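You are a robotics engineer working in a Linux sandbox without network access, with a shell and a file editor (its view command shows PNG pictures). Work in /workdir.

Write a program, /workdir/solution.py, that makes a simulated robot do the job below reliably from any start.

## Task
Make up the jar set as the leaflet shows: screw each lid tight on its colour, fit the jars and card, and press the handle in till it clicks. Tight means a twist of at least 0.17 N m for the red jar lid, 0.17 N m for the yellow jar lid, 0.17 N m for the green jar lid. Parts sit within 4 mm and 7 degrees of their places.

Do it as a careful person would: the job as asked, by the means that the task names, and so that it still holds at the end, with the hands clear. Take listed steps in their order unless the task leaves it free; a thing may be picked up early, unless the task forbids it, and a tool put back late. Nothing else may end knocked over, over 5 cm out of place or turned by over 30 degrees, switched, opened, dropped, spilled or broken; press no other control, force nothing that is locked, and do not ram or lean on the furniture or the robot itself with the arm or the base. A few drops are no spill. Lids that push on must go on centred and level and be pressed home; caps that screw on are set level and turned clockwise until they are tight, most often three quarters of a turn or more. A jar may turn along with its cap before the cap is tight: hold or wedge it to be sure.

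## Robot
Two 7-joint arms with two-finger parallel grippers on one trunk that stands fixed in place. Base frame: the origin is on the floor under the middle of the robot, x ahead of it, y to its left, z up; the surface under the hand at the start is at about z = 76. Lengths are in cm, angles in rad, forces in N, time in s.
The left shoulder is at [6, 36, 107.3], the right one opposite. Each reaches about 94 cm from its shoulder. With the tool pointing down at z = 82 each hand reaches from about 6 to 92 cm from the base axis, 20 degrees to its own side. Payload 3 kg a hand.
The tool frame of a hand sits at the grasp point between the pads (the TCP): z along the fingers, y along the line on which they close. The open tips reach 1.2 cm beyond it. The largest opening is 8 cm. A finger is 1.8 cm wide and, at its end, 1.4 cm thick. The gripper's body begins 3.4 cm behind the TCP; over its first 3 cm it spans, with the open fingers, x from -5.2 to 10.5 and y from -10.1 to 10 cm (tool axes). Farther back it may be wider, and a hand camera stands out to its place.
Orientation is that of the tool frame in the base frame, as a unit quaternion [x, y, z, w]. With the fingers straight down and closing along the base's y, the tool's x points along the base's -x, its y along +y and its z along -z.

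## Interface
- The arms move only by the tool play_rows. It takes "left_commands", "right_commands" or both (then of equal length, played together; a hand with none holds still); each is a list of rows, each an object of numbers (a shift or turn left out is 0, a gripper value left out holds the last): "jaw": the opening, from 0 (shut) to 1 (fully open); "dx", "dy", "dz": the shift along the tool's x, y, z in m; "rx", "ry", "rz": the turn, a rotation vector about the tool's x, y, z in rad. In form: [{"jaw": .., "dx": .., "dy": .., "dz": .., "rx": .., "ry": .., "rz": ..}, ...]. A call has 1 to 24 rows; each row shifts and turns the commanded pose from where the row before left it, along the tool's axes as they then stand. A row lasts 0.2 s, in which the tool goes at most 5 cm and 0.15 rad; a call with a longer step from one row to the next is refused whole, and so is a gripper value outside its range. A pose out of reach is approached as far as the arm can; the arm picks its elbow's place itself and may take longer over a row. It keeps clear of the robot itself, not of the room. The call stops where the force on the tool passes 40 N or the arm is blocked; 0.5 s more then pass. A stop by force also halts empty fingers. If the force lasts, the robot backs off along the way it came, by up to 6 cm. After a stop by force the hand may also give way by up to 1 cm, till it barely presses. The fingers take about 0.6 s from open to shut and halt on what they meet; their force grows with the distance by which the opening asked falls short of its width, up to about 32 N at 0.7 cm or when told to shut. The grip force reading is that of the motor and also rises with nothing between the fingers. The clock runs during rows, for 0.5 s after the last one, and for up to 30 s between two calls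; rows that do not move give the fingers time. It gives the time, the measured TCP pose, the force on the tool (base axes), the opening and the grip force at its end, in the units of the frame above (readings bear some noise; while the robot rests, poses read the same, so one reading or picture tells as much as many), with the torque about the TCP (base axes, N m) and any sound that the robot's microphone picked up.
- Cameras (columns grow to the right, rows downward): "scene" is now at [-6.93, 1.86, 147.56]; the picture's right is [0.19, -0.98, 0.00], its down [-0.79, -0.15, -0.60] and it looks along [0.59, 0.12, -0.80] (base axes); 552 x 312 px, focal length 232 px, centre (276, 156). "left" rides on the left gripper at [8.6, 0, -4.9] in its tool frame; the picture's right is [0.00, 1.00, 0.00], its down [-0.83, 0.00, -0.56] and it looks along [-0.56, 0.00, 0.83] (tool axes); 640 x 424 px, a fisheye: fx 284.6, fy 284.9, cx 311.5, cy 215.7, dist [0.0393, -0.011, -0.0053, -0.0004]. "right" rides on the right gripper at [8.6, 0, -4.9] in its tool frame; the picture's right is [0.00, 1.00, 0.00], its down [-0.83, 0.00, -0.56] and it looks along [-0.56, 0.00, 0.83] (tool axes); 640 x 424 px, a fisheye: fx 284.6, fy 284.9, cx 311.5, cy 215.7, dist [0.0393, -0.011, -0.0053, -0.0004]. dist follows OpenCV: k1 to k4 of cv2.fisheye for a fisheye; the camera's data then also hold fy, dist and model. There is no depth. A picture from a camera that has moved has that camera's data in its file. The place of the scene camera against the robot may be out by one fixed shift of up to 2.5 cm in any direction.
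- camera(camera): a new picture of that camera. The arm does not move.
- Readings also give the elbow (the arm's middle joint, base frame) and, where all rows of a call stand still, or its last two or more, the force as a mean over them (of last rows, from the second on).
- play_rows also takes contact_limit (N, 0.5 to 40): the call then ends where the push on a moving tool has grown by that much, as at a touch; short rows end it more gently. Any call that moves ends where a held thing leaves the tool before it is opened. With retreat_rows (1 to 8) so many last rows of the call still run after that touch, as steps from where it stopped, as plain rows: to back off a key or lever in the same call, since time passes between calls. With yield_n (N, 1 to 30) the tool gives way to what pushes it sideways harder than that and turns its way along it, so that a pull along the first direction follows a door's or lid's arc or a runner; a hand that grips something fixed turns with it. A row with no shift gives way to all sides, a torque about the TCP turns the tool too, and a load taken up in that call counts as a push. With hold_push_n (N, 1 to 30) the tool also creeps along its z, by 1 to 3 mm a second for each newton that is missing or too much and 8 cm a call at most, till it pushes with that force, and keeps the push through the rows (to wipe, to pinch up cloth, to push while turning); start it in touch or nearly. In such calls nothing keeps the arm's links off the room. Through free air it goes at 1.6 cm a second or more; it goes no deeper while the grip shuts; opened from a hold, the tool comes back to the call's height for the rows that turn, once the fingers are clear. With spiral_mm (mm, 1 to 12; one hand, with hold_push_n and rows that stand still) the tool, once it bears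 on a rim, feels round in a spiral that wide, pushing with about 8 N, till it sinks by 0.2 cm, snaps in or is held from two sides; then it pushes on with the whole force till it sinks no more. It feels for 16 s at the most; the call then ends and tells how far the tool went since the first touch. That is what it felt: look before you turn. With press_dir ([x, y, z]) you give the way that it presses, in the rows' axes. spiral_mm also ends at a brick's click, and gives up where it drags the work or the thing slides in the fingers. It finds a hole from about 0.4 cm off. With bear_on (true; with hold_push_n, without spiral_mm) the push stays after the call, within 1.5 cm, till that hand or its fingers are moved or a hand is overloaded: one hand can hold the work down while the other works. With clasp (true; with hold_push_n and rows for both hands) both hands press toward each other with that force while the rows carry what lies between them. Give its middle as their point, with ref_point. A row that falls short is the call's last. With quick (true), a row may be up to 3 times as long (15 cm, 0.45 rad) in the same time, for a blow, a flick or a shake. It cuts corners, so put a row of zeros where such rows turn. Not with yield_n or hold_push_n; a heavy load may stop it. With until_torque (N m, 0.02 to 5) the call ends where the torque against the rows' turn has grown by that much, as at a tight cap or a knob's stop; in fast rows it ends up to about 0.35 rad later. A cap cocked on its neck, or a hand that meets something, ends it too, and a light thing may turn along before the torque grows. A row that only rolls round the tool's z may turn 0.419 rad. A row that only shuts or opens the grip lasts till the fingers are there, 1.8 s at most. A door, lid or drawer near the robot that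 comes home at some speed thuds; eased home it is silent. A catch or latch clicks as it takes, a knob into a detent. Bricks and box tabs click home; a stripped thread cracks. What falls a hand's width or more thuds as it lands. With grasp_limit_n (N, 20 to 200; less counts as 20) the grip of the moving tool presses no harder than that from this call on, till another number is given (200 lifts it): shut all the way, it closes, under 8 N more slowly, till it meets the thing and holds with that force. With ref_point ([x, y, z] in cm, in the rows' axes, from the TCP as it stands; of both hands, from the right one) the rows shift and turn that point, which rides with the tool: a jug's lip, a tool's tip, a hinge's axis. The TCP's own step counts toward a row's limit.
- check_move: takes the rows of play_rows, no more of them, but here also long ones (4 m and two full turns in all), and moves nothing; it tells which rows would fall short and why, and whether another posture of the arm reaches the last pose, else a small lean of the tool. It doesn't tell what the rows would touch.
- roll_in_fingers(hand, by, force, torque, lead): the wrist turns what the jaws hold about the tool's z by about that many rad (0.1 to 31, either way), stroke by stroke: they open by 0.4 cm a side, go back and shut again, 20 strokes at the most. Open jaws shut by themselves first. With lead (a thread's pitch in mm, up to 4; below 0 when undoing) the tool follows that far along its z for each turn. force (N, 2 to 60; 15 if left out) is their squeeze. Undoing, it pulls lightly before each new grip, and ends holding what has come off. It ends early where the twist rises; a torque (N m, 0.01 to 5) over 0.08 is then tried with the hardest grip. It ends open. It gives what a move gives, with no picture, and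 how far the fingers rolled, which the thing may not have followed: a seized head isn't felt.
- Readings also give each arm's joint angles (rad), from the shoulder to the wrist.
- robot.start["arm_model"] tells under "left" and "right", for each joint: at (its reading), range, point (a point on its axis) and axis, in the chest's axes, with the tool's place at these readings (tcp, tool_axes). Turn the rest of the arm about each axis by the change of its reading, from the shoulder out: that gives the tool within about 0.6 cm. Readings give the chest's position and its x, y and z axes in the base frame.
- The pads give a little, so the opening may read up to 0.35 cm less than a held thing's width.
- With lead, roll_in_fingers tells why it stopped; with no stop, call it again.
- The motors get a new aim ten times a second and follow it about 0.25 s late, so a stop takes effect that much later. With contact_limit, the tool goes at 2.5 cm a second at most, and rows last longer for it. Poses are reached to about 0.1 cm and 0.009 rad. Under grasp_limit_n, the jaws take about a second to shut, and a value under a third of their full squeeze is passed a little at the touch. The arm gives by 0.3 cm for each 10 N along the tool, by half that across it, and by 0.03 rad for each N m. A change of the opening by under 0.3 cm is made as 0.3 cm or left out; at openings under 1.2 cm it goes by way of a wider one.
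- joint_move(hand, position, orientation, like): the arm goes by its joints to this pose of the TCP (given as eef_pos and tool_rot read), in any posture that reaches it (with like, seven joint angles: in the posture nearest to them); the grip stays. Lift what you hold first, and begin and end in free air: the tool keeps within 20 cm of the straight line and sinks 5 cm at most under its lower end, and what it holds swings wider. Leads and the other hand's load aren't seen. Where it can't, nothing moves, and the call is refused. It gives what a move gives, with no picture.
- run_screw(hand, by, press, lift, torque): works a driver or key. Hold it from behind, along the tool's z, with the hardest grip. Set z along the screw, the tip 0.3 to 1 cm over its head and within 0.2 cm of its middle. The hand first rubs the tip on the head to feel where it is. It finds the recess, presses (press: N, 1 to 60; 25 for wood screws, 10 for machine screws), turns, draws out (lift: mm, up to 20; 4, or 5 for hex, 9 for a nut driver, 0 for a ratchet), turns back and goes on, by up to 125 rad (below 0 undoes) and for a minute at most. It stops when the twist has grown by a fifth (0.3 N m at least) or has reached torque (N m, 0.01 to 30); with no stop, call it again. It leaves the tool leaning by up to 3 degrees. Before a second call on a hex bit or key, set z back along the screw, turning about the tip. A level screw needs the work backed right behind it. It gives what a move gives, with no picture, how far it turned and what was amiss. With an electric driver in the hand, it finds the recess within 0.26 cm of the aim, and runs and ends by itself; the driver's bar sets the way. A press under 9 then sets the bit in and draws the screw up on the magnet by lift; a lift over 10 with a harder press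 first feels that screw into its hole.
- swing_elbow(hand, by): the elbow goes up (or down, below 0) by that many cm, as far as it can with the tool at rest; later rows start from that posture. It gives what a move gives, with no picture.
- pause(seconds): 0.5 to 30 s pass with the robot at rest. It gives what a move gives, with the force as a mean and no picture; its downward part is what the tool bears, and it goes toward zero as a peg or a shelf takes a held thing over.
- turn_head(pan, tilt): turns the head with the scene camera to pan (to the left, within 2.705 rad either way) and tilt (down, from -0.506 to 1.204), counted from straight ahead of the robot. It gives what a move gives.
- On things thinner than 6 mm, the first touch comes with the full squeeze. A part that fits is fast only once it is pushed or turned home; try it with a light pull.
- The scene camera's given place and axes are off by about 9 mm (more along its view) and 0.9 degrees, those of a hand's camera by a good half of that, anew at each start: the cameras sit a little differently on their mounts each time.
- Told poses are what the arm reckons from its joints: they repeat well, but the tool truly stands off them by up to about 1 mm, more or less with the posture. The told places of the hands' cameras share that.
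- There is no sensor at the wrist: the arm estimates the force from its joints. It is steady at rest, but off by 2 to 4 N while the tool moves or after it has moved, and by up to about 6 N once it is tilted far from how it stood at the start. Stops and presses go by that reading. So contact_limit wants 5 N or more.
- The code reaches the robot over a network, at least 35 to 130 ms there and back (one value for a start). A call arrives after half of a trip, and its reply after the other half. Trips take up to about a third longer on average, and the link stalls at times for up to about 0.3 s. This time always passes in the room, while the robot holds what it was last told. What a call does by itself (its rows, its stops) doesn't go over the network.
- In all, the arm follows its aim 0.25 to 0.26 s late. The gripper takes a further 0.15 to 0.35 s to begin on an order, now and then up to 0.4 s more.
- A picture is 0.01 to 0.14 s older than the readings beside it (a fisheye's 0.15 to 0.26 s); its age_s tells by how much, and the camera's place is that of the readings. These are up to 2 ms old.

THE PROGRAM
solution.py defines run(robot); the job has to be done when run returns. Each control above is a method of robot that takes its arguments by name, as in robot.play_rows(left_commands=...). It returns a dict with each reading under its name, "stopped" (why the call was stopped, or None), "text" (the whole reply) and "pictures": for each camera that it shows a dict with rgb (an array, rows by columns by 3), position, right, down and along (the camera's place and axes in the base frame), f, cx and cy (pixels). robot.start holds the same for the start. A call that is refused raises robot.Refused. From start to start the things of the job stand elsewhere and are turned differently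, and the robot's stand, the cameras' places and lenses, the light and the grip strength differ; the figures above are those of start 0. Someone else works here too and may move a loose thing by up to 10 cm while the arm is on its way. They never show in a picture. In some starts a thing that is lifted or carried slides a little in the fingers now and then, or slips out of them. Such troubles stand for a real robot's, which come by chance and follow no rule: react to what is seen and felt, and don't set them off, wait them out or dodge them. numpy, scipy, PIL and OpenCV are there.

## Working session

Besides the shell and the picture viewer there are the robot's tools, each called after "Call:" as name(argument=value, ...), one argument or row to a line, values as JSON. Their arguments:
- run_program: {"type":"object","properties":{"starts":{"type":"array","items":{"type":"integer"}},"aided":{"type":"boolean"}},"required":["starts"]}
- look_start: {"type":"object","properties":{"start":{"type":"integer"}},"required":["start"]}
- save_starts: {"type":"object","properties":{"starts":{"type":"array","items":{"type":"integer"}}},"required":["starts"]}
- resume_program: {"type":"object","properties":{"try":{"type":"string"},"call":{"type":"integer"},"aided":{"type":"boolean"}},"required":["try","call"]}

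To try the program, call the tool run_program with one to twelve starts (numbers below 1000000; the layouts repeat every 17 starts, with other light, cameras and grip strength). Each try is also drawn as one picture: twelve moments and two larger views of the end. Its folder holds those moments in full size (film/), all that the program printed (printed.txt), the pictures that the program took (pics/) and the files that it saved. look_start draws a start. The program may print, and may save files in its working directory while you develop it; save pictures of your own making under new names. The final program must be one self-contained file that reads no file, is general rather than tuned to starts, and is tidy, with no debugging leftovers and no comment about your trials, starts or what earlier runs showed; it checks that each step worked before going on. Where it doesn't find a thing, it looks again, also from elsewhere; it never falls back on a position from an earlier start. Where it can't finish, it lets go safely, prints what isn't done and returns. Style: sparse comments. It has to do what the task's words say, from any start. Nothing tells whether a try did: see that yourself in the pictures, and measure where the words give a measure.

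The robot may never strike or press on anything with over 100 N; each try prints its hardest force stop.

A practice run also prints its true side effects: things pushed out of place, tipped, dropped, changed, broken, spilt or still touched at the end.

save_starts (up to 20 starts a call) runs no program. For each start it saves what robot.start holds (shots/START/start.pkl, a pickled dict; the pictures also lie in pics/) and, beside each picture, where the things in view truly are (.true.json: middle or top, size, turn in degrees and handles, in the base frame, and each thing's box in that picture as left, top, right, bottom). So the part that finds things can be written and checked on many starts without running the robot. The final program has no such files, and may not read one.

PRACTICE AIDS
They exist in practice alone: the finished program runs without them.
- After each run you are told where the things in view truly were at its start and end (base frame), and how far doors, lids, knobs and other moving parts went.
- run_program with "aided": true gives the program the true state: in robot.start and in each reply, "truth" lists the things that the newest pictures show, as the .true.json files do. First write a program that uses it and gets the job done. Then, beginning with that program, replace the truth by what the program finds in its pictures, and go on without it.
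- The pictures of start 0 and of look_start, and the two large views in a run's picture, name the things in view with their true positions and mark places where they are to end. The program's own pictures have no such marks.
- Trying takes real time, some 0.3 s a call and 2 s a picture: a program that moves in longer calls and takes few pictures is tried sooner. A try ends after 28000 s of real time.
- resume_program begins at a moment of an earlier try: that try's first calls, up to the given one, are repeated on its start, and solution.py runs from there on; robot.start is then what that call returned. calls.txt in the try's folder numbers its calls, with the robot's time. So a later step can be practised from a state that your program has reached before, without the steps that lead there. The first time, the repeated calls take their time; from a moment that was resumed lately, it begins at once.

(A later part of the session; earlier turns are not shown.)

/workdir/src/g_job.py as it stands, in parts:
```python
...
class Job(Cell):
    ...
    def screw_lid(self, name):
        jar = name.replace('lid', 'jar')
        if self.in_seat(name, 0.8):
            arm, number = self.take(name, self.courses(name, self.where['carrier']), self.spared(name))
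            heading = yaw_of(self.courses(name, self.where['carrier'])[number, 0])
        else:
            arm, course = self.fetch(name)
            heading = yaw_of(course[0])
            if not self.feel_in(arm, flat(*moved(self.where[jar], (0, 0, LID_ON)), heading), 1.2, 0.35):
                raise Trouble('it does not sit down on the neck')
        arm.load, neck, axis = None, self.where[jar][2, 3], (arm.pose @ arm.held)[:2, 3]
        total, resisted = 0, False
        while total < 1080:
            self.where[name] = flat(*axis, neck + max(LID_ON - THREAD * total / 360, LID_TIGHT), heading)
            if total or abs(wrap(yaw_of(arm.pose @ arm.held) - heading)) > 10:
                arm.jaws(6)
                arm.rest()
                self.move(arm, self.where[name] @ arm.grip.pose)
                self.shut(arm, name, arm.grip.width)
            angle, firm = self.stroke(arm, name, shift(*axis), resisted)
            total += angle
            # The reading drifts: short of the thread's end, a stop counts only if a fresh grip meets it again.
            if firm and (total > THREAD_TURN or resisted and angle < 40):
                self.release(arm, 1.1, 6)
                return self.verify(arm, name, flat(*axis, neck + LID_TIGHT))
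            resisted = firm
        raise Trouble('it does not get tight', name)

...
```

Call:
run_program(
  starts=[7008,6001,6003,6005],
  aided=true,
)

```text
start 7008: the program ran to its end; ended at 738 s after 528 calls; force stops 0; side effects: none; picture: runs/063_start7008/film.png
truly, at the start (base frame, cm): wooden jar carrier middle [68.1, 15.6, 78.4], turned -89.0 degrees; red sweet jar middle [64.4, 45.6, 80.5], turned 16.0 degrees; yellow sweet jar middle [52.0, 9.7, 80.5], turned 101.0 degrees; green sweet jar middle [53.6, 25.9, 80.5], turned 74.0 degrees; whale card middle [74.9, -5.2, 79.7], turned -89.0 degrees; red jar lid middle [53.4, -9.0, 77.7], turned 98.0 degrees; yellow jar lid middle [68.5, -1.9, 77.7], turned 13.0 degrees; green jar lid middle [59.2, -1.4, 77.7], turned -71.0 degrees; carrying handle middle [66.6, -16.9, 83.8], turned 1.0 degrees; handle holder middle [66.6, -16.9, 77.9], turned 1.0 degrees; beige work board middle [65.0, 15.6, 76.4], turned -89.0 degrees; slotted block middle [74.9, -5.2, 77.7], turned -89.0 degrees; leaflet middle [91.5, 11.1, 89.3], turned -90.0 degrees; gift with a red bow middle [91.0, 45.7, 85.9], turned -89.0 degrees
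truly, at the end (base frame, cm): wooden jar carrier middle [67.9, 15.8, 78.4], turned -112.0 degrees; red sweet jar middle [71.3, 21.5, 81.3], turned -25.0 degrees; yellow sweet jar middle [68.8, 15.5, 81.3], turned 66.0 degrees; green sweet jar middle [66.3, 9.3, 81.3], turned 66.0 degrees; whale card middle [64.5, 17.2, 80.0], turned -112.0 degrees; red jar lid middle [71.3, 21.5, 84.5], turned 24.0 degrees; yellow jar lid middle [68.8, 15.5, 84.5], turned -109.0 degrees; green jar lid middle [66.3, 9.3, 84.5], turned -160.0 degrees; carrying handle middle [68.8, 15.4, 84.1], turned 68.0 degrees
truly, parts that move: upper blank right front tab turns from 90 (shut) to 0 (open) degrees: -0 at the start, -0 to -0 on the way, -0 at the end
[470] handle: it slipped from the fingers
[528] The set is made up.

start 6001: the program ran to its end; ended at 720 s after 489 calls; force stops 0; side effects: none; picture: runs/063_start6001/film.png
truly, at the start (base frame, cm): wooden jar carrier middle [53.3, 7.9, 78.4], turned -90.0 degrees; red sweet jar middle [52.3, 28.0, 80.5], turned -107.0 degrees; yellow sweet jar middle [42.7, 1.1, 80.5], turned 119.0 degrees; green sweet jar middle [36.5, 39.6, 80.5], turned -97.0 degrees; whale card middle [59.8, -13.1, 79.7], turned -90.0 degrees; red jar lid middle [52.0, -12.6, 77.7], turned 91.0 degrees; yellow jar lid middle [41.6, 9.5, 77.7], turned 118.0 degrees; green jar lid middle [34.5, -5.5, 77.4], turned 179.0 degrees; carrying handle middle [51.3, -24.6, 83.8], turned 0.0 degrees; gift with a red bow middle [76.0, 35.7, 85.9], turned -89.0 degrees; handle holder middle [51.3, -24.6, 77.9], turned 0.0 degrees; leaflet middle [76.5, -0.9, 89.3], turned -89.0 degrees; maroon gift middle [76.1, 35.9, 79.2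], turned -91.0 degrees; slotted block middle [59.8, -13.1, 77.7], turned -90.0 degrees; beige work board middle [50.3, 7.9, 76.4], turned -90.0 degrees; gift with a pink bow middle [95.3, 35.5, 85.9], turned -91.0 degrees
truly, at the end (base frame, cm): wooden jar carrier middle [54.2, 7.9, 78.4], turned -113.0 degrees; red sweet jar middle [57.6, 13.6, 81.3], turned -116.0 degrees; yellow sweet jar middle [55.1, 7.5, 81.3], turned 65.0 degrees; green sweet jar middle [52.5, 1.5, 81.3], turned 156.0 degrees; whale card middle [50.9, 9.3, 80.0], turned -113.0 degrees; red jar lid middle [57.6, 13.6, 84.5], turned -29.0 degrees; yellow jar lid middle [55.1, 7.5, 84.5], turned -2.0 degrees; green jar lid middle [52.5, 1.5, 84.5], turned 49.0 degrees; carrying handle middle [55.1, 7.5, 84.1], turned 67.0 degrees; handle holder middle [51.3, -24.6, 77.9], turned 0.0 degrees
[489] The set is made up.

start 6003: the program ran to its end; ended at 765 s after 524 calls; force stops 0; side effects: none; picture: runs/063_start6003/film.png
truly, at the start (base frame, cm): wooden jar carrier middle [68.7, 9.3, 78.4], turned -90.0 degrees; red sweet jar middle [66.9, 33.0, 80.5], turned -155.0 degrees; yellow sweet jar middle [52.9, 27.6, 80.5], turned -63.0 degrees; green sweet jar middle [76.5, 33.9, 80.5], turned -63.0 degrees; whale card middle [75.1, -11.7, 79.7], turned -90.0 degrees; red jar lid middle [57.1, 3.5, 77.7], turned -50.0 degrees; yellow jar lid middle [49.4, 2.7, 77.3], turned -6.0 degrees; green jar lid middle [50.3, -14.9, 77.5], turned -86.0 degrees; carrying handle middle [66.6, -23.2, 83.8], turned 0.0 degrees; beige work board middle [65.6, 9.3, 76.4], turned -90.0 degrees; handle holder middle [66.6, -23.2, 77.9], turned 0.0 degrees; slotted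 block middle [75.1, -11.7, 77.7], turned -90.0 degrees; gift with a red bow middle [91.0, 40.7, 85.9], turned -89.0 degrees; leaflet middle [91.8, 4.8, 89.3], turned -89.0 degrees
truly, at the end (base frame, cm): wooden jar carrier middle [70.0, 9.8, 78.4], turned -111.0 degrees; red sweet jar middle [73.2, 15.6, 81.3], turned 156.0 degrees; yellow sweet jar middle [70.8, 9.5, 81.3], turned -112.0 degrees; green sweet jar middle [68.5, 3.3, 81.3], turned 158.0 degrees; whale card middle [66.6, 11.1, 80.0], turned -111.0 degrees; red jar lid middle [73.2, 15.6, 84.5], turned -22.0 degrees; yellow jar lid middle [70.8, 9.5, 84.5], turned -125.0 degrees; green jar lid middle [68.5, 3.3, 84.5], turned 142.0 degrees; carrying handle middle [70.9, 9.4, 84.1], turned 69.0 degrees
[104] red lid: the fingers closed to 0.0 cm
[524] The set is made up.

start 6005: the program ran to its end; ended at 670 s after 480 calls; force stops 0; side effects: none; picture: runs/063_start6005/film.png
truly, at the start (base frame, cm): wooden jar carrier middle [68.1, 15.6, 78.4], turned -89.0 degrees; red sweet jar middle [64.4, 45.6, 80.5], turned 16.0 degrees; yellow sweet jar middle [52.0, 9.7, 80.5], turned 101.0 degrees; green sweet jar middle [53.6, 25.9, 80.5], turned 74.0 degrees; whale card middle [74.9, -5.2, 79.7], turned -89.0 degrees; red jar lid middle [53.4, -9.0, 77.7], turned 98.0 degrees; yellow jar lid middle [68.5, -1.9, 77.7], turned 13.0 degrees; green jar lid middle [59.2, -1.4, 77.7], turned -71.0 degrees; carrying handle middle [66.6, -16.9, 83.8], turned 1.0 degrees; handle holder middle [66.6, -16.9, 77.9], turned 1.0 degrees; beige work board middle [65.0, 15.6, 76.4], turned -89.0 degrees; slotted block middle [74.9, -5.2, 77.7], turned -89.0 degrees
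truly, at the end (base frame, cm): wooden jar carrier middle [68.1, 15.4, 78.4], turned -127.0 degrees; red sweet jar middle [72.8, 20.2, 81.3], turned -39.0 degrees; yellow sweet jar middle [68.9, 14.9, 81.3], turned 51.0 degrees; green sweet jar middle [65.0, 9.6, 81.3], turned 51.0 degrees; whale card middle [65.3, 17.7, 80.0], turned -127.0 degrees; red jar lid middle [72.8, 20.2, 84.5], turned 5.0 degrees; yellow jar lid middle [68.9, 14.9, 84.5], turned -126.0 degrees; green jar lid middle [65.0, 9.6, 84.5], turned -174.0 degrees; carrying handle middle [68.9, 14.8, 84.1], turned 53.0 degrees
truly, parts that move: upper blank right front tab turns from 90 (shut) to 0 (open) degrees: -0 at the start, -0 to -0 on the way, -0 at the end
[480] The set is made up.
```

```bash
cd /workdir && for d in runs/063_*; do echo == $d; grep "screw\| way " $d/debug.txt | awk '{ if ($2=="way") {printf "\n%s %s %s", $3,$4,$5; p=999} else { if ($3+0<p) printf "\n   "; p=$3+0; printf "%s:%s ", $3,$9 } }' | grep -v "jar\|card\|handle" | awk '/lid/{print l2; print l1; print; l1="";l2="";next}{l2=l1;l1=$0}END{print l2;print l1}' | grep .; done; sed -n '/way red lid/,/way red lid.*XXX/p' runs/063_start6003/debug.txt | head -30
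```

```text
== runs/063_start6001
red lid right
   11:0.08 18:0.28 20:0.70 23:0.66 
   7:0.50 10:0.44 12:0.41 14:0.49 
yellow lid left
   11:0.00 22:0.23 33:0.01 44:0.18 55:0.09 66:0.42 68:0.17 80:0.30 86:0.39 89:0.56 92:0.83 94:0.93 
   7:0.64 10:0.89 12:0.71 
green lid left
   11:0.50 14:0.32 16:0.28 18:0.64 21:0.64 24:0.81 
   7:0.64 10:0.71 12:0.63 
== runs/063_start6003
red lid left
red lid left
   11:0.33 14:0.34 16:0.37 18:0.52 21:0.66 24:0.59 
   7:0.53 10:0.49 12:0.58 14:0.83 
yellow lid left
   11:0.35 14:0.24 20:0.69 23:0.63 26:0.63 
   7:0.45 10:0.49 12:0.42 14:0.83 
green lid left
   11:0.37 14:0.59 16:0.70 
   7:0.55 10:0.37 12:0.43 14:0.62 17:0.70 
== runs/063_start6005
red lid left
   11:0.24 18:0.23 25:0.91 28:0.80 
   7:0.46 10:0.53 12:0.63 14:0.54 
yellow lid left
   11:-0.02 22:0.05 33:0.16 44:0.02 55:0.03 66:0.09 77:0.30 80:0.34 82:0.36 84:0.30 87:0.33 90:0.32 92:0.67 94:0.69 
   7:0.63 10:0.84 
green lid left
   11:0.25 18:0.42 20:0.65 23:0.83 
   7:0.59 10:0.69 12:0.57 
== runs/063_start7008
red lid left
   11:0.20 14:0.18 16:0.14 18:0.46 21:0.53 
   7:0.47 10:0.52 12:0.72 
yellow lid left
   11:0.22 14:0.46 16:0.38 18:0.40 
   7:0.40 10:0.52 12:0.58 
green lid left
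   11:-0.21 22:-0.09 33:-0.02 44:0.02 55:-0.02 66:0.00 77:0.15 84:0.34 86:0.33 89:0.34 92:0.29 94:0.27 96:0.47 
   7:0.41 10:0.23 12:0.49 14:0.60 
[98]    way red lid left 1.1 grip 0 twist 52 18
[101]    confirm red lid was (0.07 -0.07 0.00 0.0 0.0) fit (0.04 -0.06 0.00 0.0 0.0) sh 0.97 n 28 lk 0.92
[104] red lid: the fingers closed to 0.0 cm
[118]    confirm red lid was (8.29 16.42 6.85 0.0 0.0) fit (8.16 16.56 6.85 0.0 0.2) sh 0.44 n 28 lk 0.25
[118]    confirm red lid was (8.29 16.42 7.45 0.0 0.0) fit (7.85 16.06 7.11 0.0 6.9) sh 0.60 n 45 lk 0.28
[118]    refound red lid was (0.02 -0.05 0.00 0.0 0.0)
[119]    way red lid left 1.6 grip 0 twist -112 18
[122]    confirm red lid was (0.02 -0.05 0.00 0.0 0.0) fit (0.04 -0.01 0.00 0.0 0.0) sh 0.90 n 26 lk 0.91
[125]    hollow 0.010
[128]    confirm carrier was (-0.01 -0.03 -0.00 0.1 0.0) fit (-0.04 0.12 -0.00 -0.3 0.0) sh 0.92 n 85 lk 0.58
[128]    refit red jar was (-0.02 0.09 0.05 -0.0 0.0) fit (-0.03 0.09 0.05 0.2 0.0) sh 1.00 n 21 lk 0.00
[128]    refit yellow jar was (-0.10 0.25 0.05 -0.6 0.0) fit (-0.11 0.14 0.05 -0.9 0.0) sh 1.00 n 7 lk 0.00
[128]    refit green jar was (-0.09 0.15 0.00 -0.7 0.0) fit (-0.17 0.06 0.05 -0.7 0.0) sh 0.00 n 0 lk 0.00
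[128]    load red lid was (-0.02 -0.04 -0.03 0.0 0.2) fit (-0.02 0.08 0.21 0.0 0.8) sh 0.95 n 19 lk 0.00
[131]    load red lid was (0.00 0.06 0.21 0.0 0.3) fit (-0.05 0.10 0.05 0.0 0.7) sh 0.76 n 16 lk 0.00
[131]    confirm carrier was (-0.04 0.12 -0.00 -0.3 0.0) fit (-0.02 0.06 -0.00 -0.1 0.0) sh 0.75 n 79 lk 0.54
[131]    confirm carrier was (-0.04 0.12 -0.00 -0.3 0.0) fit (-0.03 0.09 -0.00 -0.2 0.0) sh 0.80 n 178 lk 0.56
[134]    short -0.02 (0, 0) 
[136]    screw 11 z 85.83 F 7 T 0.21 
[137]    screw 22 z 85.81 F 11 T 0.08 
[138]    screw 33 z 85.80 F 12 T 0.16 
[139]    screw 44 z 85.79 F 11 T 0.20 
[140]    screw 55 z 85.78 F 12 T 0.09 
[141]    screw 66 z 85.77 F 10 T 0.16 
[142]    screw 77 z 85.76 F 12 T 0.18 
[143]    screw 88 z 85.74 F 14 T 0.00 
[150]    screw 11 z 85.73 F 9 T -0.01 
[151]    screw 22 z 85.72 F 9 T 0.00 
[152]    screw 33 z 85.70 F 12 T 0.12 
[153]    screw 44 z 85.69 F 11 T 0.09 
```

```bash
cd /workdir && sed -i 's/resisted and angle < 40/resisted and angle < 30/' src/g_job.py && cat src/a_geom.py src/b_shapes.py
```

```text
"""Make up the jar set: jars into the carrier, lids screwed on, card fitted, handle pressed home.

Lengths are in cm and poses are 4 x 4 matrices in the base frame.
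"""
import copy
import itertools
import math

import cv2
import numpy as np
from scipy.spatial.transform import Rotation

TABLE = 76.0
BOARD_TOP = TABLE + 0.9
BOARD_HALF = np.array([14.5, 37.0])
COLOURS = ('red', 'yellow', 'green')


class Trouble(Exception):
    """A step did not work out; lost names a thing that is not where it was taken to be."""

    def __init__(self, sign, lost=None):
        super().__init__(sign)
        self.lost = lost


# ---------------------------------------------------------------- poses

def shift(x=0.0, y=0.0, z=0.0):
    pose = np.eye(4)
    pose[:3, 3] = x, y, z
    return pose


def motion(v):
    """Poses from rows of (shift, rotation vector)."""
    v = np.asarray(v, float)
    pose = np.zeros(v.shape[:-1] + (4, 4))
    pose[..., :3, :3] = Rotation.from_rotvec(v[..., 3:].reshape(-1, 3)).as_matrix().reshape(v.shape[:-1] + (3, 3))
    pose[..., :3, 3] = v[..., :3]
    pose[..., 3, 3] = 1
    return pose


def spin(axis, degrees):
    v = np.zeros(6)
    v[3 + 'xyz'.index(axis)] = math.radians(degrees)
    return motion(v)


def rotvec(pose):
    return Rotation.from_matrix(pose[..., :3, :3]).as_rotvec()


def inv(pose):
    return np.linalg.inv(pose)


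def turned(pose, vectors):
    return np.asarray(vectors, float) @ np.swapaxes(pose[..., :3, :3], -1, -2)


def moved(pose, points):
    return turned(pose, points) + (pose[..., None, :3, 3] if pose.ndim > 2 else pose[:3, 3])


def yaw_of(pose):
    return np.degrees(np.arctan2(pose[..., 1, 0] - pose[..., 0, 1], pose[..., 0, 0] + pose[..., 1, 1]))


def tilt_of(pose):
    return np.degrees(np.arccos(np.clip(pose[..., 2, 2], -1, 1)))


def wrap(degrees, period=360.0):
    return (degrees + period / 2) % period - period / 2


def flat(x, y, z, yaw=0.0):
    return shift(x, y, z) @ spin('z', yaw)


def apart(a, b):
    return np.linalg.norm(a[..., :3, 3] - b[..., :3, 3], axis=-1)


DOWN = spin('y', 180)


# ---------------------------------------------------------------- shapes

class Solid:
    """A union of boxes."""

    def __init__(self, frames=(), halves=()):
        self.frames = np.reshape(frames, (-1, 4, 4))
        self.halves = np.reshape(halves, (-1, 3))

    def at(self, pose):
        return Solid(pose @ self.frames, self.halves)

    def __add__(self, other):
        return Solid(np.concatenate([self.frames, other.frames]), np.concatenate([self.halves, other.halves]))

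    def holds(self, points):
        return (np.abs(moved(inv(self.frames), points)) < self.halves[:, None]).all(-1).any(0)

    def hides(self, eye, points, grow=-0.04):
        back = inv(self.frames)
        start = moved(back, eye[None])
        way = moved(back, points) - start
        way[np.abs(way) < 1e-9] = 1e-9
        middle, span = -start / way, (self.halves[:, None] + grow) / np.abs(way)
        enter, leave = (middle - span).max(-1), (middle + span).min(-1)
        return ((enter < leave) & (enter < 1) & (leave > 0)).any(0)

    def gap(self, poses, other):
        """Clearance to the other solid, for this one at each of the poses."""
        poses = np.reshape(poses, (-1, 4, 4))
        if not len(other.halves) or not len(self.halves):
            return np.full(len(poses), np.inf)
        rel = inv(poses[:, None] @ self.frames)[:, :, None] @ other.frames
        rot, way = rel[..., :3, :3], rel[..., :3, 3]
        size = np.abs(rot)
        mine = np.abs(way) - self.halves[:, None] - np.einsum('nabij,bj->nabi', size, other.halves)
        theirs = (np.abs(np.einsum('nabij,nabi->nabj', rot, way)) - other.halves
                  - np.einsum('nabij,ai->nabj', size, self.halves))
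        return np.maximum(mine.max(-1), theirs.max(-1)).min((1, 2))


def boxes(*extents):
    ends = np.reshape(extents, (-1, 3, 2))
    return Solid([shift(*middle) for middle in ends.mean(-1)], np.abs(ends[..., 1] - ends[..., 0]) / 2)


def walls(x, y, outer, inner, top):
    (a, b), (c, d) = np.divide(outer, 2), np.divide(inner, 2)
    return boxes((x - a, x + a, y - b, y - d, 0, top), (x - a, x + a, y + d, y + b, 0, top),
                 (x - a, x - c, y - b, y + b, 0, top), (x + c, x + a, y - b, y + b, 0, top))


def pieces(a, b, length):
    points = np.linspace(a, b, max(1, round(math.dist(a, b) / length)) + 1)
    return list(zip(points[:-1], points[1:]))


def box_edges(solid, length):
    """The creases of a union of axis-aligned boxes, cut into short pieces."""
    found = {}
    for pose, half in zip(solid.frames, solid.halves):
        for axis in range(3):
            along, u, v = np.roll(np.eye(3), -axis, 0)
            around = np.array([u + v, u - v, v - u, -u - v])
            for corner in around * half + pose[:3, 3]:
                line = corner + np.arange(0.05 - half[axis], half[axis], 0.1)[:, None] * along
                crease = sum(solid.holds(line + 0.02 * way) for way in around) % 2
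                for start, end in np.flatnonzero(np.diff(crease, prepend=0, append=0)).reshape(-1, 2):
                    if end - start > 6:
                        for a, b in pieces(line[start], line[end - 1], length):
                            found[tuple(np.round(a + b, 1))] = a, b
    return np.array(list(found.values()))


def ring(radius, z, count):
    angle = np.linspace(0, 2 * np.pi, count + 1)
    return np.stack([radius * np.cos(angle), radius * np.sin(angle), np.full_like(angle, z)], 1)


def grid(xs, ys, zs):
    return np.array(list(itertools.product(xs, ys, zs)), float)


class Shape:
    """A kind of thing: its bulk, the edges to fit and the colours to look for.

    Each probe is (points, colour, weight, facing). An edge with a facing is only seen from that
    side; labelled edges run anticlockwise round a pale patch.
    """

    def __init__(self, bulk, edges, probes=(), solid=Solid(), facing=None, labelled=False):
        self.bulk, self.edges, self.probes, self.solid = bulk, edges, probes, solid
        self.facing = np.zeros((len(edges), 3)) if facing is None else np.array(facing)
        self.labelled = np.broadcast_to(labelled, len(edges))
        self.middle = bulk.frames[0, :3, 3]

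    def bearing(self, riders):
        """This shape together with others, which are (shape, pose) pairs. The most central probes come first."""
        load = sum((shape.bulk.at(pose) for shape, pose in riders), Solid())
        parts = [(self, np.eye(4)), *riders]
        probes = [(moved(pose, points), colour, weight * (0.6 if shape is self else 0.6 / len(riders)), None)
                  for shape, pose in sorted(parts[::-1], key=lambda part: math.hypot(*part[1][:2, 3]) > 1)
                  for points, colour, weight, facing in shape.probes if facing is None]
        edges = np.concatenate([moved(pose, shape.edges) for shape, pose in parts])
        facing = np.concatenate([turned(pose, shape.facing) for shape, pose in parts])
        labelled = np.concatenate([shape.labelled for shape, _ in parts])
        return Shape(self.bulk + load, edges, probes, self.solid + load, facing, labelled)


PITCH, FLOOR, WALL_TOP = 6.55, 0.8, 3.0
SLOT_Y, SLOT_DEPTH, SOCKET_X = -4.43, 1.2, 11.0
JAR_HALF, JAR_HEIGHT, LABEL_MIDDLE = 2.55, 7.3, 4.065
LID_RADIUS, LID_HEIGHT = 2.5, 1.6
CARD_HEIGHT, HANDLE_HEIGHT, GROOVE_FLOOR = 4.6, 12.8, 0.5


def carrier_shape():
    solid = boxes((-12.2, 12.2, -3.275, 3.275, 0, FLOOR)) + walls(0, SLOT_Y, (7.15, 1.35), (6.45, 0.55), 2.0)
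    for x in (-PITCH, 0, PITCH):
        solid += walls(x, 0, (6.55, 6.55), (5.46, 5.46), WALL_TOP)
    for x in (-SOCKET_X, SOCKET_X):
        solid += walls(x, 0, (2.15, 3.2), (1.3, 2.15), WALL_TOP)
    body = np.vstack([grid(np.linspace(-9.4, 9.4, 7), (-2.9, 2.9), (2.6,)),
                      grid((-11.8, 11.8), (-2.8, 0, 2.8), (0.4,)), grid((-11.7, 11.7), (-1.2, 1.2), (2.6,))])
    slot = grid((-3, -1, 1, 3), (-4.7,), (1.6,))
    beside = np.vstack([slot * (1, -1, 1), grid((-8, -5.5, 5.5, 8), (-5, 5), (1.6,)),
                        grid((-13.5, 13.5), (-2, 2), (1,))])
    bulk = boxes((-9.83, 9.83, -3.28, 3.28, 0, WALL_TOP), (-12.2, 12.2, -3.28, 3.28, 0, FLOOR),
                 (-12.1, 12.1, -1.6, 1.6, 0, WALL_TOP), (-3.6, 3.6, -5.1, 0, 0, 2.0))
    return Shape(bulk, box_edges(solid, 2.2), [(body, 'wood', 0.8, None), (slot, 'wood', 0.2, None),
                                               (beside, 'wood', -0.3, None)], solid)


def jar_shape(colour):
    outline = np.array([(-1, -1), (1, -1), (1, 1), (-1, 1), (-1, -1)]) * (1.32, 1.125) + (0, LABEL_MIDDLE)
    outline = np.insert(outline, 1, -2.6, 1)
    label = np.array([piece for a, b in zip(outline, outline[1:]) for piece in pieces(a, b, 0.8)])
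    sweets = np.vstack([grid((-1.6, 1.6), (-1.6, 1.6), (1.2, 2.0, 5.2)), ring(1.2, 6.3, 8)[1:]])
    edges, facing, probes = [], [], [(sweets, colour, 0.6, None)]
    for quarter in range(4):
        side = spin('z', 90 * quarter)
        edges.append(moved(side, label))
        facing += [-side[:3, 1]] * len(label)
        paper = grid((-1, 0, 1), (-2.6,), (3.25, 4.05, 4.85))
        border = np.vstack([grid((-1, 0, 1), (-JAR_HALF,), (2.5, 5.55)), grid((-1.7, 1.7), (-JAR_HALF,), (3.4, 4.6))])
        probes += [(moved(side, paper), 'pale', 0.6, -side[:3, 1]), (moved(side, border), 'pale', -0.5, -side[:3, 1])]
    bulk = boxes((-JAR_HALF, JAR_HALF, -JAR_HALF, JAR_HALF, 0, JAR_HEIGHT))
    return Shape(bulk, np.concatenate(edges), probes, facing=facing, labelled=True)


def lid_shape(colour):
    edges, facing = [], []
    for z, up in ((LID_HEIGHT, 1), (0, -1)):
        rim = ring(LID_RADIUS, z, 24)
        edges += list(zip(rim, rim[1:]))
        facing += [(0, 0, 0) if up > 0 else ((a + b) * (1, 1, 0) / 5) for a, b in zip(rim, rim[1:])]
    body = np.vstack([ring(2.2, 1.35, 12)[1:], ring(2.2, 0.3, 8)[1:], ring(0.8, 0.8, 3)[1:]])
    beside = np.vstack([ring(3.2, 1.6, 12)[1:], ring(1.5, 5.5, 6)[1:]])
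    return Shape(boxes((-LID_RADIUS, LID_RADIUS, -LID_RADIUS, LID_RADIUS, 0, LID_HEIGHT)), np.array(edges),
                 [(body, colour, 1.0, None), (beside, colour, -0.6, None)], facing=facing)


def plain_shape(solid, length, probes=()):
    return Shape(solid, box_edges(solid, length), probes, solid)


def card_shape():
    """The card has the same whale on both faces."""
    solid = boxes((-3, 3, -0.1, 0.1, 0, CARD_HEIGHT))
    tail, back, body, paper = (np.insert(points, 1, -0.1, 1) for points in (
        [(-0.45, 1.52), (-0.88, 1.82), (-1.2, 2.35), (-1.7, 2.87)],
        [(-0.9, 2.7), (-0.3, 2.98), (0.35, 3.06), (0.98, 2.94), (1.4, 2.62), (1.54, 2.1)],
        [(-0.6, 2.0), (-0.6, 2.5), (0, 2.3), (0, 2.75), (0.6, 2.7), (1.2, 2.3), (-1.1, 2.55), (-1.45, 2.95)],
        [(-1.5, 1.5), (-2.1, 2.2), (-0.5, 3.6), (1.6, 3.3), (2.1, 2.2), (1.7, 1.3), (0.3, 0.9)]))
    rim, whale = box_edges(solid, 0.8), np.array([*zip(tail, tail[1:]), *zip(back, back[1:])])
    edges, facing, probes = [rim], [(0, 0, 0)] * len(rim), []
    for side in (np.eye(4), spin('z', 180)):
        edges.append(moved(side, whale))
        facing += [-side[:3, 1]] * len(whale)
        probes += [(moved(side, points), colour, weight, -side[:3, 1])
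                   for points, colour, weight in ((body, 'blue', 0.7), (paper, 'blue', -0.6), (paper, 'pale', 0.3))]
    return Shape(solid, np.concatenate(edges), probes, solid, facing, np.any(facing, 1))


def handle_shape():
    solid = boxes((-11.45, 11.45, -0.9, 0.9, 11.4, HANDLE_HEIGHT),
                  (-11.45, -10.65, -0.9, 0.9, 0, 12), (10.65, 11.45, -0.9, 0.9, 0, 12))
    wood = np.vstack([grid(np.linspace(-11, 11, 9), (-0.5, 0.5), (12.1,)),
                      grid((-11.05, 11.05), (-0.5, 0.5), (3, 6, 9))])
    beside = np.vstack([grid((-8, -4, 0, 4, 8), (0,), (9, 15.2)), grid((-13.5, -8.6, 8.6, 13.5), (0,), (7,))])
    return plain_shape(solid, 1.1, [(wood, 'dark wood', 1.0, None), (beside, 'dark wood', -0.25, None)])


def stand_shape(length, width, groove, height, content=Solid()):
    """A wooden strip with a groove along it."""
    x, y = length / 2, width / 2
    solid = boxes((-x, x, -y, y, 0, GROOVE_FLOOR),
                  (-x, x, -y, -groove / 2, 0, height), (-x, x, groove / 2, y, 0, height))
    wood = grid(np.linspace(0.4 - x, x - 0.4, 6), (0.4 - y, y - 0.4), (0.3, height - 0.3))
    beside = np.vstack([grid((-x - 1, x + 1), (-1, 1), (height,)), grid((-x / 2, x / 2), (-y - 1, y + 1), (height,))])
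    shape = plain_shape(solid, 2.0, [(wood, 'wood', 1.0, None), (beside, 'wood', -0.5, None)])
    shape.solid += content.at(shift(z=GROOVE_FLOOR))
    return shape


BOARD = plain_shape(boxes((-14.5, 14.5, -37, 37, -0.9, 0)), 3.0)
CARD, HANDLE = card_shape(), handle_shape()
BLOCK, HOLDER = stand_shape(8, 4, 0.4, 1.7, CARD.solid), stand_shape(25, 5, 2.1, 2.1, HANDLE.solid)
CARRIER = carrier_shape()
JARS = {colour: jar_shape(colour) for colour in COLOURS}
LIDS = {colour: lid_shape(colour) for colour in COLOURS}

PALM = boxes((-2.2, 2.2, -10.3, 10.3, -12, -3.4), (-3.2, 3.2, -4, 4, -12, -7), (-5.3, 0, -1.7, 1.7, -8.5, -4.2),
             (-4.6, 4.6, -9.5, 4.6, -28, -11))
CAMERA = boxes((7, 10.9, -1.3, 1.3, -8.6, -4.6), (2, 8, -0.6, 0.6, -10, -6.6))


def fingers(width):
    parts = [(0.9, 0, 1.4, -0.6, 1.2), (1.0, 0.4, 1.95, -1.4, -0.6), (1.1, 0.8, 2.6, -3.4, -1.4)]
    return boxes(*[(-x, x, side * (width / 2 + a), side * (width / 2 + b), top, tip)
                   for x, a, b, top, tip in parts for side in (-1, 1)])


def hand(width):
    return PALM + CAMERA + fingers(width)


def pads(width):
    """The outline of the dark finger pads, as the hand's camera sees it."""
    outline = np.array([((0.9, 0.15, 0.83), (0.9, 0.85, 0.83)), ((0.9, 0.92, 0.8), (0.9, 0.92, 0.15)),
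                        ((0.9, 0.92, 0.15), (0.9, 0.92, -0.5)), ((0.8, 0.83, -0.67), (-0.8, 0.83, -0.67)),
                        ((-0.9, 0.75, -0.67), (-0.9, 0.15, -0.67))]) + (0, width / 2, 0)
    dark = np.vstack([grid((0.9,), (0.1, 0.45, 0.8), (-0.5, 0.1, 0.7)), grid((-0.7, 0.1), (0.1, 0.6), (-0.65,))])
    metal = np.vstack([grid((0.9,), (1.15,), (-0.5, -0.1, 0.3, 0.7)), grid((-0.6, 0.3), (1.2,), (-1.1,)),
                       [(0.9, 1.6, -1.2)]])
    probes = [((points + (0, width / 2, 0)) * (1, side, 1), 'pale', weight, None)
              for points, weight in ((dark, -1), (metal, 1)) for side in (-1, 1)]
    return Shape(fingers(width), np.concatenate([outline, outline[:, ::-1] * (1, -1, 1)]), probes, labelled=True)
```

```bash
cd /workdir && cat src/c_vision.py
```

```text
# ---------------------------------------------------------------- vision

HUES = {'red': (-28, 7), 'dark wood': (8, 24), 'wood': (12, 34), 'yellow': (39, 80), 'green': (105, 172),
        'blue': (185, 235)}
PLANAR, STANDING = (1, 1, 0, 0, 0, 1), (1, 1, 0.3, 0, 0, 1)
LEANING, FREE = (1, 1, 0.5, 1, 1, 0.5), (1, 1, 1, 1, 1, 1)
RANDOM = np.random.default_rng(0)


def ramp(value, low, high):
    return np.clip((value - low) / (high - low), 0, 1)


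def sample(image, uv):
    table = uv.reshape(-1, 2).astype(np.float32)
    padded = np.zeros((-(-len(table) // 1024) * 1024, 2), np.float32)
    padded[:len(table)] = table
    values = cv2.remap(image, padded.reshape(-1, 1024, 2), None, cv2.INTER_LINEAR, borderMode=cv2.BORDER_REPLICATE)
    return values.reshape(len(padded), -1)[:len(table)].reshape(uv.shape[:-1] + image.shape[2:])


def camera_pose(picture):
    pose = shift(*picture['position'])
    pose[:3, :3] = Rotation.from_matrix(np.stack([picture[k] for k in ('right', 'down', 'along')], 1)).as_matrix()
    return pose


class View:
    """A picture, the place of its camera and the parts of the hand that stand in its way."""

    def __init__(self, picture, told, seat=np.eye(4), tool=None, width=0.0):
        self.rgb = cv2.GaussianBlur(picture['rgb'].astype(np.float32), (0, 0), 0.7)
        self.told, self.tool, self.width = told, tool, width
        self.focal = np.array([picture['f'], picture.get('fy', picture['f'])])
        self.centre = np.array([picture['cx'], picture['cy']])
        self.dist = picture.get('dist')
        self.reseat(seat)

    def reseat(self, seat):
        """Set how far the camera truly sits from its told place."""
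        self.pose, self.maps = self.told @ seat, {}
        self.clear = self.clear_pixels(Solid() if self.tool is None else (PALM + fingers(self.width)).at(self.tool))

    @property
    def eye(self):
        return self.pose[:3, 3]

    def radius(self, angle):
        if self.dist is None:
            return np.tan(np.minimum(angle, 1.5))
        return angle * (1 + np.minimum(angle, 1.3) ** 2 * np.polyval(self.dist[::-1], np.minimum(angle, 1.3) ** 2))

    def project(self, points, pose=None):
        local = moved(inv(self.pose if pose is None else pose), points)
        off = np.hypot(local[..., 0], local[..., 1]) + 1e-9
        scale = self.radius(np.arctan2(off, local[..., 2])) / off
        return local[..., :2] * scale[..., None] * self.focal + self.centre

    def clear_pixels(self, blinds):
        height, width = self.rgb.shape[:2]
        pixels = np.stack(np.meshgrid(np.arange(2, width, 4), np.arange(2, height, 4)), -1)
        flat_uv = (pixels - self.centre) / self.focal
        off = np.linalg.norm(flat_uv, axis=-1) + 1e-9
        angles = np.linspace(0, 1.3, 200)
        angle = np.interp(off, self.radius(angles), angles)
        rays = np.dstack([flat_uv * (np.sin(angle) / off)[..., None], np.cos(angle)])
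        blind = blinds.hides(self.eye, moved(self.pose, 200 * rays.reshape(-1, 3)), 0.08).reshape(off.shape)
        if self.dist is not None:
            blind |= off * self.focal[0] > 0.475 * width
        clear = cv2.resize(np.float32(~blind), (width, height), interpolation=cv2.INTER_NEAREST)
        clear[:3] = clear[-3:] = clear[:, :3] = clear[:, -3:] = 0
        return clear

    def riding(self, other):
        """This picture as if taken from the other's place, with nothing masked: for what rides on the hand."""
        view = copy.copy(self)
        view.pose, view.clear, view.maps = other.pose, np.ones_like(self.clear), {}
        return view

    def without(self, solid):
        """This picture with all that the solid covers masked too."""
        view = copy.copy(self)
        view.clear, view.maps = self.clear * self.clear_pixels(solid), {}
        return view

    def balance(self, board):
        """Take the board for white."""
        uv = self.project(moved(board, grid(np.linspace(-13, 13, 27), np.linspace(-35, 35, 50), (0,))))
        pixels = sample(self.rgb, uv)[sample(self.clear, uv) > 0.99]
        if len(pixels) < 40:
            pixels = self.rgb[self.clear > 0][::50]
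        pixels = pixels[(pixels.min(1) > 0.6 * pixels.max(1)) & (pixels.max(1) >= np.percentile(pixels.max(1), 25))]
        self.rgb *= 150 / (np.median(pixels, 0) if len(pixels) else self.rgb.mean((0, 1)))
        return self

    def colour(self, name):
        if name not in self.maps:
            hue, saturation, value = cv2.split(cv2.cvtColor(self.rgb / 150, cv2.COLOR_RGB2HSV))
            if name == 'pale':
                found = ramp(self.rgb.min(-1), 45, 110)
            else:
                low, high = HUES[name]
                found = ramp(-np.abs(wrap(hue - (low + high) / 2)), (low - high) / 2 - 3, (low - high) / 2 + 2)
                found *= ramp(saturation, 0.12, 0.26) * ramp(value, 0.08, 0.2)
            self.maps[name] = found.astype(np.float32) * self.clear
        return self.maps[name]


def likeness(shape, poses, views, others=None):
    """How well the colours in the views agree with the shape at each of the poses."""
    total = np.zeros(len(poses))
    sided = {}
    for points, colour, weight, facing in shape.probes:
        hits, seen = np.zeros(len(poses)), np.zeros(len(poses))
        placed = moved(poses, points)
        for view in views:
            uv = view.project(placed)
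            count = 1.0
            if facing is not None:
                way = view.eye - placed.mean(1)
                count = ramp(np.sum(turned(poses, facing[None])[:, 0] * way, 1) / np.linalg.norm(way, axis=1), 0.2, 0.6)
            shown = 1.0 if others is None else ~others.hides(view.eye, placed.reshape(-1, 3)).reshape(uv.shape[:2])
            hits += count * (shown * sample(view.colour(colour), uv)).mean(1)
            seen += count * (shown * sample(view.clear, uv)).mean(1)
        if facing is None:
            total += weight * hits / (seen + 0.05)
        else:
            sided[weight] = sided.get(weight, 0) + np.array([hits, seen])
    return total + sum(weight * hits / (seen + 0.1) for weight, (hits, seen) in sided.items())


def about(pose, middle, steps):
    """The pose, shifted and turned about the given point of it by each of the steps."""
    pivot = shift(*moved(pose, middle))
    return pivot @ motion(steps) @ inv(pivot) @ pose


def slid(pose, middle, x, y, turn):
    """Poses along a level slide that also turns the thing about the given point of it."""
    return about(pose, middle, np.linspace(0, 1, 13)[:, None] * (x, y, 0, 0, 0, turn))


def climb(score, spread, count=200, rounds=4):
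    """A random search, narrowed round by round; gives the best step and its score."""
    best, spread = np.zeros(len(spread)), np.array(spread, float)
    for _ in range(rounds):
        steps = best + spread * RANDOM.standard_normal((count, len(spread)))
        steps[0] = best
        scores = score(steps)
        order = np.argsort(-scores)[:count // 12]
        best, spread = steps[order[0]], 0.7 * steps[order].std(0) + 0.15 * spread
    return best, scores.max()


class Edges:
    """The contrast across the edges of a shape in one view, within reach cm of where they should lie."""

    STEPS = np.linspace(-1, 1, 41)

    def __init__(self, shape, pose, view, reach, others):
        ends = moved(pose, shape.edges)
        points = ends[:, :1] + np.linspace(0.1, 0.9, 7)[:, None] * (ends[:, 1:] - ends[:, :1])
        uv = view.project(points)
        way = view.eye - points[:, 3]
        distance = np.linalg.norm(way, axis=1)
        along = uv[:, -1] - uv[:, 0]
        length = np.linalg.norm(along, axis=1)
        facing = np.sum(turned(pose, shape.facing) * way, 1) / distance
        keep = (length > 2) & (sample(view.clear, uv).min(1) > 0.99) & ((facing > 0.25) | ~shape.facing.any(1))
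        for solid, grow in ((shape.solid.at(pose), -0.04), (others, 0.1)):
            keep[keep] = ~solid.hides(view.eye, points[keep, ::3].reshape(-1, 3), grow).reshape(-1, 3).any(1)
        self.view, self.index, self.count = view, np.flatnonzero(keep), int(keep.sum())
        self.points, self.uv = points[keep, 3], uv[keep, 3]
        self.normal = along[keep][:, ::-1] * (1, -1) / length[keep, None]
        self.scale = view.focal[0] / distance[keep]
        self.span = np.maximum(reach * self.scale, 2.5)
        self.contrast = np.zeros((self.count, len(self.STEPS)))
        if self.count:
            across = self.normal[:, None, None]
            lines = uv[keep, None] + (self.span[:, None] * self.STEPS)[..., None, None] * across
            slope = (sample(view.rgb, lines + 0.6 * across) - sample(view.rgb, lines - 0.6 * across)).mean(2)
            paler = np.maximum(slope @ (0.2, 0.3, 0.9), 0)
            self.contrast = np.where(shape.labelled[keep, None], paler, np.linalg.norm(slope, axis=-1))
        self.weight = np.minimum(np.sqrt(length[keep] / 12), 1)

    def offsets(self, uv):
        return np.sum((uv - self.uv) * self.normal, -1)


def agree(edges, slopes, spread, pull=None, search=True):
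    """The step that lays most edges on contrast, and how near each edge then comes to it.

    slopes gives each edge's shift in pixels for one spread of each unknown; pull is the way back
    to where the unknowns were expected, in the same units.
    """
    contrast, span, scale, weight = (np.concatenate([getattr(e, k) for e in edges])
                                     for k in ('contrast', 'span', 'scale', 'weight'))
    rows, last = np.arange(len(span)), len(Edges.STEPS) - 1
    pull = np.zeros(slopes.shape[1]) if pull is None else pull
    votes = contrast / (contrast.max(1, keepdims=True) + 6)
    step = np.zeros(slopes.shape[1])
    if search:
        smooth = cv2.GaussianBlur(votes ** 2, (7, 1), 1.2) * weight[:, None]
        smooth[:, [0, last]] = smooth.mean(1, keepdims=True)

        def score(steps):
            column = np.clip(np.rint((steps @ slopes.T / span + 1) * last / 2), 0, last).astype(int)
            return smooth[rows, column].sum(1) - 0.15 * np.sum((steps - pull) ** 2, 1)
        step, _ = climb(score, spread, 1200, 6)
    before, here, after = contrast[:, :-2], contrast[:, 1:-1], contrast[:, 2:]
    peaks = (here >= before) & (here > after) & (here > 2.5)
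    fine = 0.5 * (before - after) / np.minimum(before - 2 * here + after, -1e-6)
    places = (Edges.STEPS[1:-1] + np.clip(fine, -0.5, 0.5) * 2 / last) * span[:, None]
    noise = 0.35 + 0.02 * scale
    for window in (3.0, 2.0, 1.5, 1.5, 1.2, 1.2):
        miss = (places - (slopes @ step)[:, None]) / noise[:, None]
        claim = peaks * votes[:, 1:-1] * np.exp(-0.5 * (miss / window) ** 2)
        pick = claim.argmax(1)
        trust = claim[rows, pick] * weight / noise ** 2
        normal = slopes.T @ (slopes * trust[:, None]) + np.eye(len(step))
        step = np.linalg.solve(normal, slopes.T @ (trust * places[rows, pick]) + pull)
    return step, (claim[rows, pick] > 0.12) & (np.abs(miss[rows, pick]) < 1.5)


class Fit:
    """Where a thing was seen, and the share of its visible edges that bore this out."""

    def __init__(self, pose, count=0, visible=0):
        self.pose, self.count, self.visible = pose, count, visible
        self.share, self.looks = count / max(visible, 1), 0.0

    def sure(self):
        return self.count >= 8 and self.looks > 0.3 and self.share + 0.4 * self.looks > 0.7

    def merit(self):
        return self.looks * self.share * self.count / (self.count + 20)


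def fit(shape, pose, views, free=PLANAR, reach=0.6, turn=6.0, others=Solid(), axes=np.eye(4)):
    """Move the pose, along and about the free ones of the axes, until its edges lie on the pictures'."""
    units = np.diag(np.multiply(free, [reach] * 3 + [math.radians(turn)] * 3))[np.nonzero(free)]
    units = turned(axes, units.reshape(-1, 3)).reshape(-1, 6)
    gone = np.zeros(len(units))
    for narrow in (1.0, 0.4, 0.2):
        edges = [Edges(shape, pose, view, 1.6 * reach * narrow + 0.1, others) for view in views]
        if sum(e.count for e in edges) < 6:
            return Fit(pose)
        nudges = about(pose, shape.middle, 0.01 * units) @ inv(pose)
        slopes = np.concatenate([100 * e.offsets(e.view.project(moved(nudges, e.points))).T for e in edges])
        step, good = agree(edges, slopes, np.full(len(units), 0.6 * narrow), -gone, narrow > 0.3)
        pose = about(pose, shape.middle, step @ units)
        gone += step
    return Fit(pose, int(good.sum()), len(good))


def ground(board, points):
    """The height of what a small thing rests on at these places."""
    beyond = (np.abs(moved(inv(board), points)[..., :2]) - BOARD_HALF).max(-1)
    return BOARD_TOP - 0.9 * ramp(beyond, 0, 4)


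def settle(shape, pose, views, others):
    """Fit a thing that stands somewhere: level on the board or the cloth if it nearly is, else as it leans."""
    seen = fit(shape, pose, views, FREE, 0.6, 8, others)
    up = seen.pose[2, :3]
    axis = np.eye(3)[np.abs(up).argmax()] * np.sign(up[np.abs(up).argmax()])
    lean = np.cross(seen.pose[:3, :3] @ axis, (0, 0, 1))
    if np.linalg.norm(lean) > 0.1:
        return seen
    level = about(seen.pose, shape.middle, np.append(np.zeros(3), lean))
    foot = moved(level, shape.middle)[2] - np.abs(axis) @ shape.bulk.halves[0]
    floor = min((TABLE, BOARD_TOP), key=lambda z: abs(z - foot))
    if abs(floor - foot) > 0.45:
        return seen
    standing, resting = (fit(shape, shift(z=floor - foot) @ level, views, free, 0.25, 3, others)
                         for free in (STANDING, PLANAR))
    return resting if standing.count >= 0.85 * seen.count else seen


def showing(colour, points, views):
    """The share of the views in which each point has the colour."""
    uvs = [view.project(points) for view in views]
    votes = sum(sample(view.colour(colour), uv) for view, uv in zip(views, uvs))
    return votes / (sum(sample(view.clear, uv) for view, uv in zip(views, uvs)) + 0.3)


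def resting_poses(shape, views, spots, attitudes):
    """The shape in each of the attitudes, at the spots that show its colour."""
    points, colour = shape.probes[0][:2]
    votes = showing(colour, spots + (0, 0, np.median(moved(attitudes[0], points)[:, 2])), views)
    spots = spots[np.argsort(-votes)[:min(np.sum(votes > 0.25), 15000 // len(attitudes), 450)]]
    return (motion(np.hstack([spots, np.zeros_like(spots)]))[:, None] @ attitudes).reshape(-1, 4, 4)


def handle_poses(views, spots, others):
    """A fallen handle may lie any way: guess from triples of wooden points, two for its bar and one for a post."""
    points = (spots[:, None] + grid((0, 0.5), (0, 0.5), np.arange(0.8, 14, 0.7))).reshape(-1, 3)
    points = points[showing('dark wood', points, views) > 0.65]
    points = points[~Solid(others.frames, others.halves + 0.6).holds(points)]
    if not len(points):
        return np.zeros((0, 4, 4))
    a, b, c = RANDOM.choice(points, (3, 60000))
    length = np.linalg.norm(b - a, axis=1, keepdims=True)
    along = (b - a) / np.maximum(length, 1)
    ahead = np.sum((c - a) * along, 1, keepdims=True)
    up = a + ahead * along - c
    drop = np.linalg.norm(up, axis=1, keepdims=True)
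    up /= np.maximum(drop, 1)
    poses = np.tile(np.eye(4), (len(a), 1, 1))
    poses[:, :3] = np.stack([along, np.cross(up, along), up, a + (ahead - 11.05) * along - 12.1 * up], -1)
    return poses[((length > 7) & (length < ahead + 1) & (ahead < 23) & (drop > 4) & (drop < 12.5))[:, 0]][:15000]


def find(shape, views, poses, others):
    """The best match for the shape near one of the poses, or None."""
    if not len(poses):
        return None
    scores, best = likeness(shape, poses, views), None
    for _ in range(4):
        pose = poses[scores.argmax()]
        if scores.max() < 0.2 or best and scores.max() < 0.6 * best.looks:
            break
        turn = np.abs(rotvec(inv(pose) @ poses)).max(1)
        scores[(apart(poses, pose) < 3) & (turn < 0.5)] = 0
        step, _ = climb(lambda steps: likeness(shape, about(pose, shape.middle, steps), views)
                        - 0.3 * np.sum(steps[:, 3:5] ** 2, 1), (0.5, 0.5, 0.15, 0.06, 0.06, 0.08))
        seen = settle(shape, about(pose, shape.middle, step), views, others)
        seen.looks = likeness(shape, seen.pose[None], views)[0]
        if seen.sure() and (not best or seen.merit() > best.merit()):
            best = seen
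    return best


def wrong_way_up(jar, views):
    """A jar's outline fits it either way up, but its labels have their large word just above the middle."""
    total = 0.0
    for view, side in itertools.product(views, jar @ attitudes(360, 90)):
        lines = moved(side, grid(np.linspace(-0.9, 0.9, 15), (-2.6,), (LABEL_MIDDLE - 0.22, LABEL_MIDDLE + 0.22)))
        way, uv = view.eye - lines.mean(0), view.project(lines)
        if -side[:3, 1] @ way > 0.3 * np.linalg.norm(way) and sample(view.clear, uv).min() > 0.99:
            gap, word = sample(view.rgb, uv).reshape(-1, 2, 3).mean((0, 2))
            total += (word - gap) / (word + gap) * np.linalg.norm(uv[1] - uv[0])
    return total > 0


def hollowness(lid, view):
    """A lid that is upside down shows a bright rim round a shaded wall, where an upright one is evenly lit."""
    uv = view.project(moved(lid, np.array([ring(radius, LID_HEIGHT, 36) for radius in np.linspace(1.8, 2.4, 7)])))
    light = sample(view.rgb, uv).max(-1)[:, sample(view.clear, uv).min(0) > 0.99]
    rises = 1 - np.minimum.accumulate(light) / (light + 1)
    return np.median(rises.max(0)) if light.size else 0.0


def attitudes(period, step, pose=np.eye(4)):
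    return np.array([spin('z', yaw) @ pose for yaw in np.arange(0, period, step)])


def rough_board(views):
    """The board is the patch that lacks the blue of the cloth round it."""
    inside = grid(np.linspace(-13, 13, 6), np.linspace(-35, 35, 12), (0,))
    outside = np.vstack([grid(np.linspace(-13, 13, 9), (-39, 39), (-0.9,)),
                         grid((-16.5,), np.linspace(-35, 35, 18), (-0.9,)),
                         grid((15.7,), np.linspace(-35, 35, 8), (-0.9,))])
    blues = [cv2.GaussianBlur((v.rgb[..., 2] - v.rgb[..., 0]) / (v.rgb.sum(-1) + 30), (0, 0), 1.5) for v in views]

    def score(poses):
        total = 0
        for points, sign in ((outside, 1), (inside, -1)):
            uvs = [view.project(moved(poses, points)) for view in views]
            seen = [sample(view.clear, uv) for view, uv in zip(views, uvs)]
            blue = sum(s * np.clip(sample(b, uv), -0.1, 0.2) for s, b, uv in zip(seen, blues, uvs))
            total += sign * (blue / (sum(seen) + 0.1)).mean(1)
        return total
    places = grid(np.arange(35, 95, 1.5), np.arange(-35, 50, 1.5), (BOARD_TOP,))
    poses = motion(np.hstack([places, np.zeros_like(places)]))
    pose = poses[score(poses).argmax()]
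    step, _ = climb(lambda steps: score(about(pose, np.zeros(3), steps)), (1, 1, 0, 0, 0, 0.04))
    return about(pose, np.zeros(3), step)


def seat_by_pads(views):
    """A first guess at the camera's seat on its mount, from where the finger pads appear."""
    first = views[0]
    shape, riding = pads(first.width), [view.riding(first) for view in views]
    held = inv(first.pose) @ first.tool
    step, _ = climb(lambda steps: likeness(shape, first.pose @ motion(steps) @ held, riding),
                    (0.5, 0.5, 1.2, 0, 0, 0), 1500, 5)
    seen = fit(shape, first.pose @ motion(step) @ held, riding, (1, 1, 1, 0, 0, 0), 0.25)
    seat = inv(first.told) @ first.tool @ inv(seen.pose) @ first.pose
    for view in views:
        view.reseat(seat)


def calibrate(groups, things):
    """Refine the seat of each group's camera on the finger pads and on things, which are (shape, pose) pairs.

    Each view may be a little off on its own, as the arm's reckoning is.
    """
    seat_units = np.array([0.35, 0.35, 0.7, 0.007, 0.007, 0.007])
    sway_units = np.array([0.07] * 3 + [0.0012] * 3)
    place_units = np.array([1.0, 1.0, 0.03, 0.001, 0.001, 0.03])
    views = [(g, view) for g, group in enumerate(groups) for view in group]
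    guess = np.zeros((len(groups) + len(views) + len(things), 6))
    seats, sways, places = np.split(guess, [len(groups), len(groups) + len(views)])
    for g, view in views:
        seat = inv(view.told) @ view.pose
        seats[g] = np.append(seat[:3, 3], rotvec(seat)) / seat_units
    for reach in (0.9, 0.5, 0.3, 0.2):
        placed = [(shape, about(pose, shape.middle, place * place_units))
                  for (shape, pose), place in zip(things, places)]
        edges, slopes = [], []
        for v, (g, view) in enumerate(views):
            view.pose = view.told @ motion(seats[g] * seat_units)
            seen = [Edges(pads(view.width), view.tool, view.riding(view), 0.15, Solid())]
            seen[0].weight *= 4
            view.pose = view.pose @ motion(sways[v] * sway_units)
            for shape, pose in placed:
                others = sum((s.bulk.at(p) for s, p in placed if s not in (shape, BOARD)), Solid())
                seen.append(Edges(shape, pose, view, reach, others))
            for t, e in enumerate(seen, -1):
                slope = np.zeros((e.count,) + guess.shape)
                nudged = e.view.pose @ motion(0.01 * np.diag(seat_units))
                slope[:, g] = 100 * e.offsets(view.project(e.points, nudged)).T
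                if t >= 0:
                    shape, pose = placed[t]
                    nudges = about(pose, shape.middle, 0.01 * np.diag(place_units)) @ inv(pose)
                    slope[:, len(groups) + v] = slope[:, g] * sway_units / seat_units
                    slope[:, t - len(things)] = 100 * e.offsets(view.project(moved(nudges, e.points))).T
                slopes.append(slope.reshape(e.count, guess.size))
            edges += seen
        guess += agree(edges, np.concatenate(slopes), None, -guess.ravel(), False)[0].reshape(-1, 6)
    for g, view in views:
        view.reseat(motion(seats[g] * seat_units))
    return motion(seats * seat_units)
```

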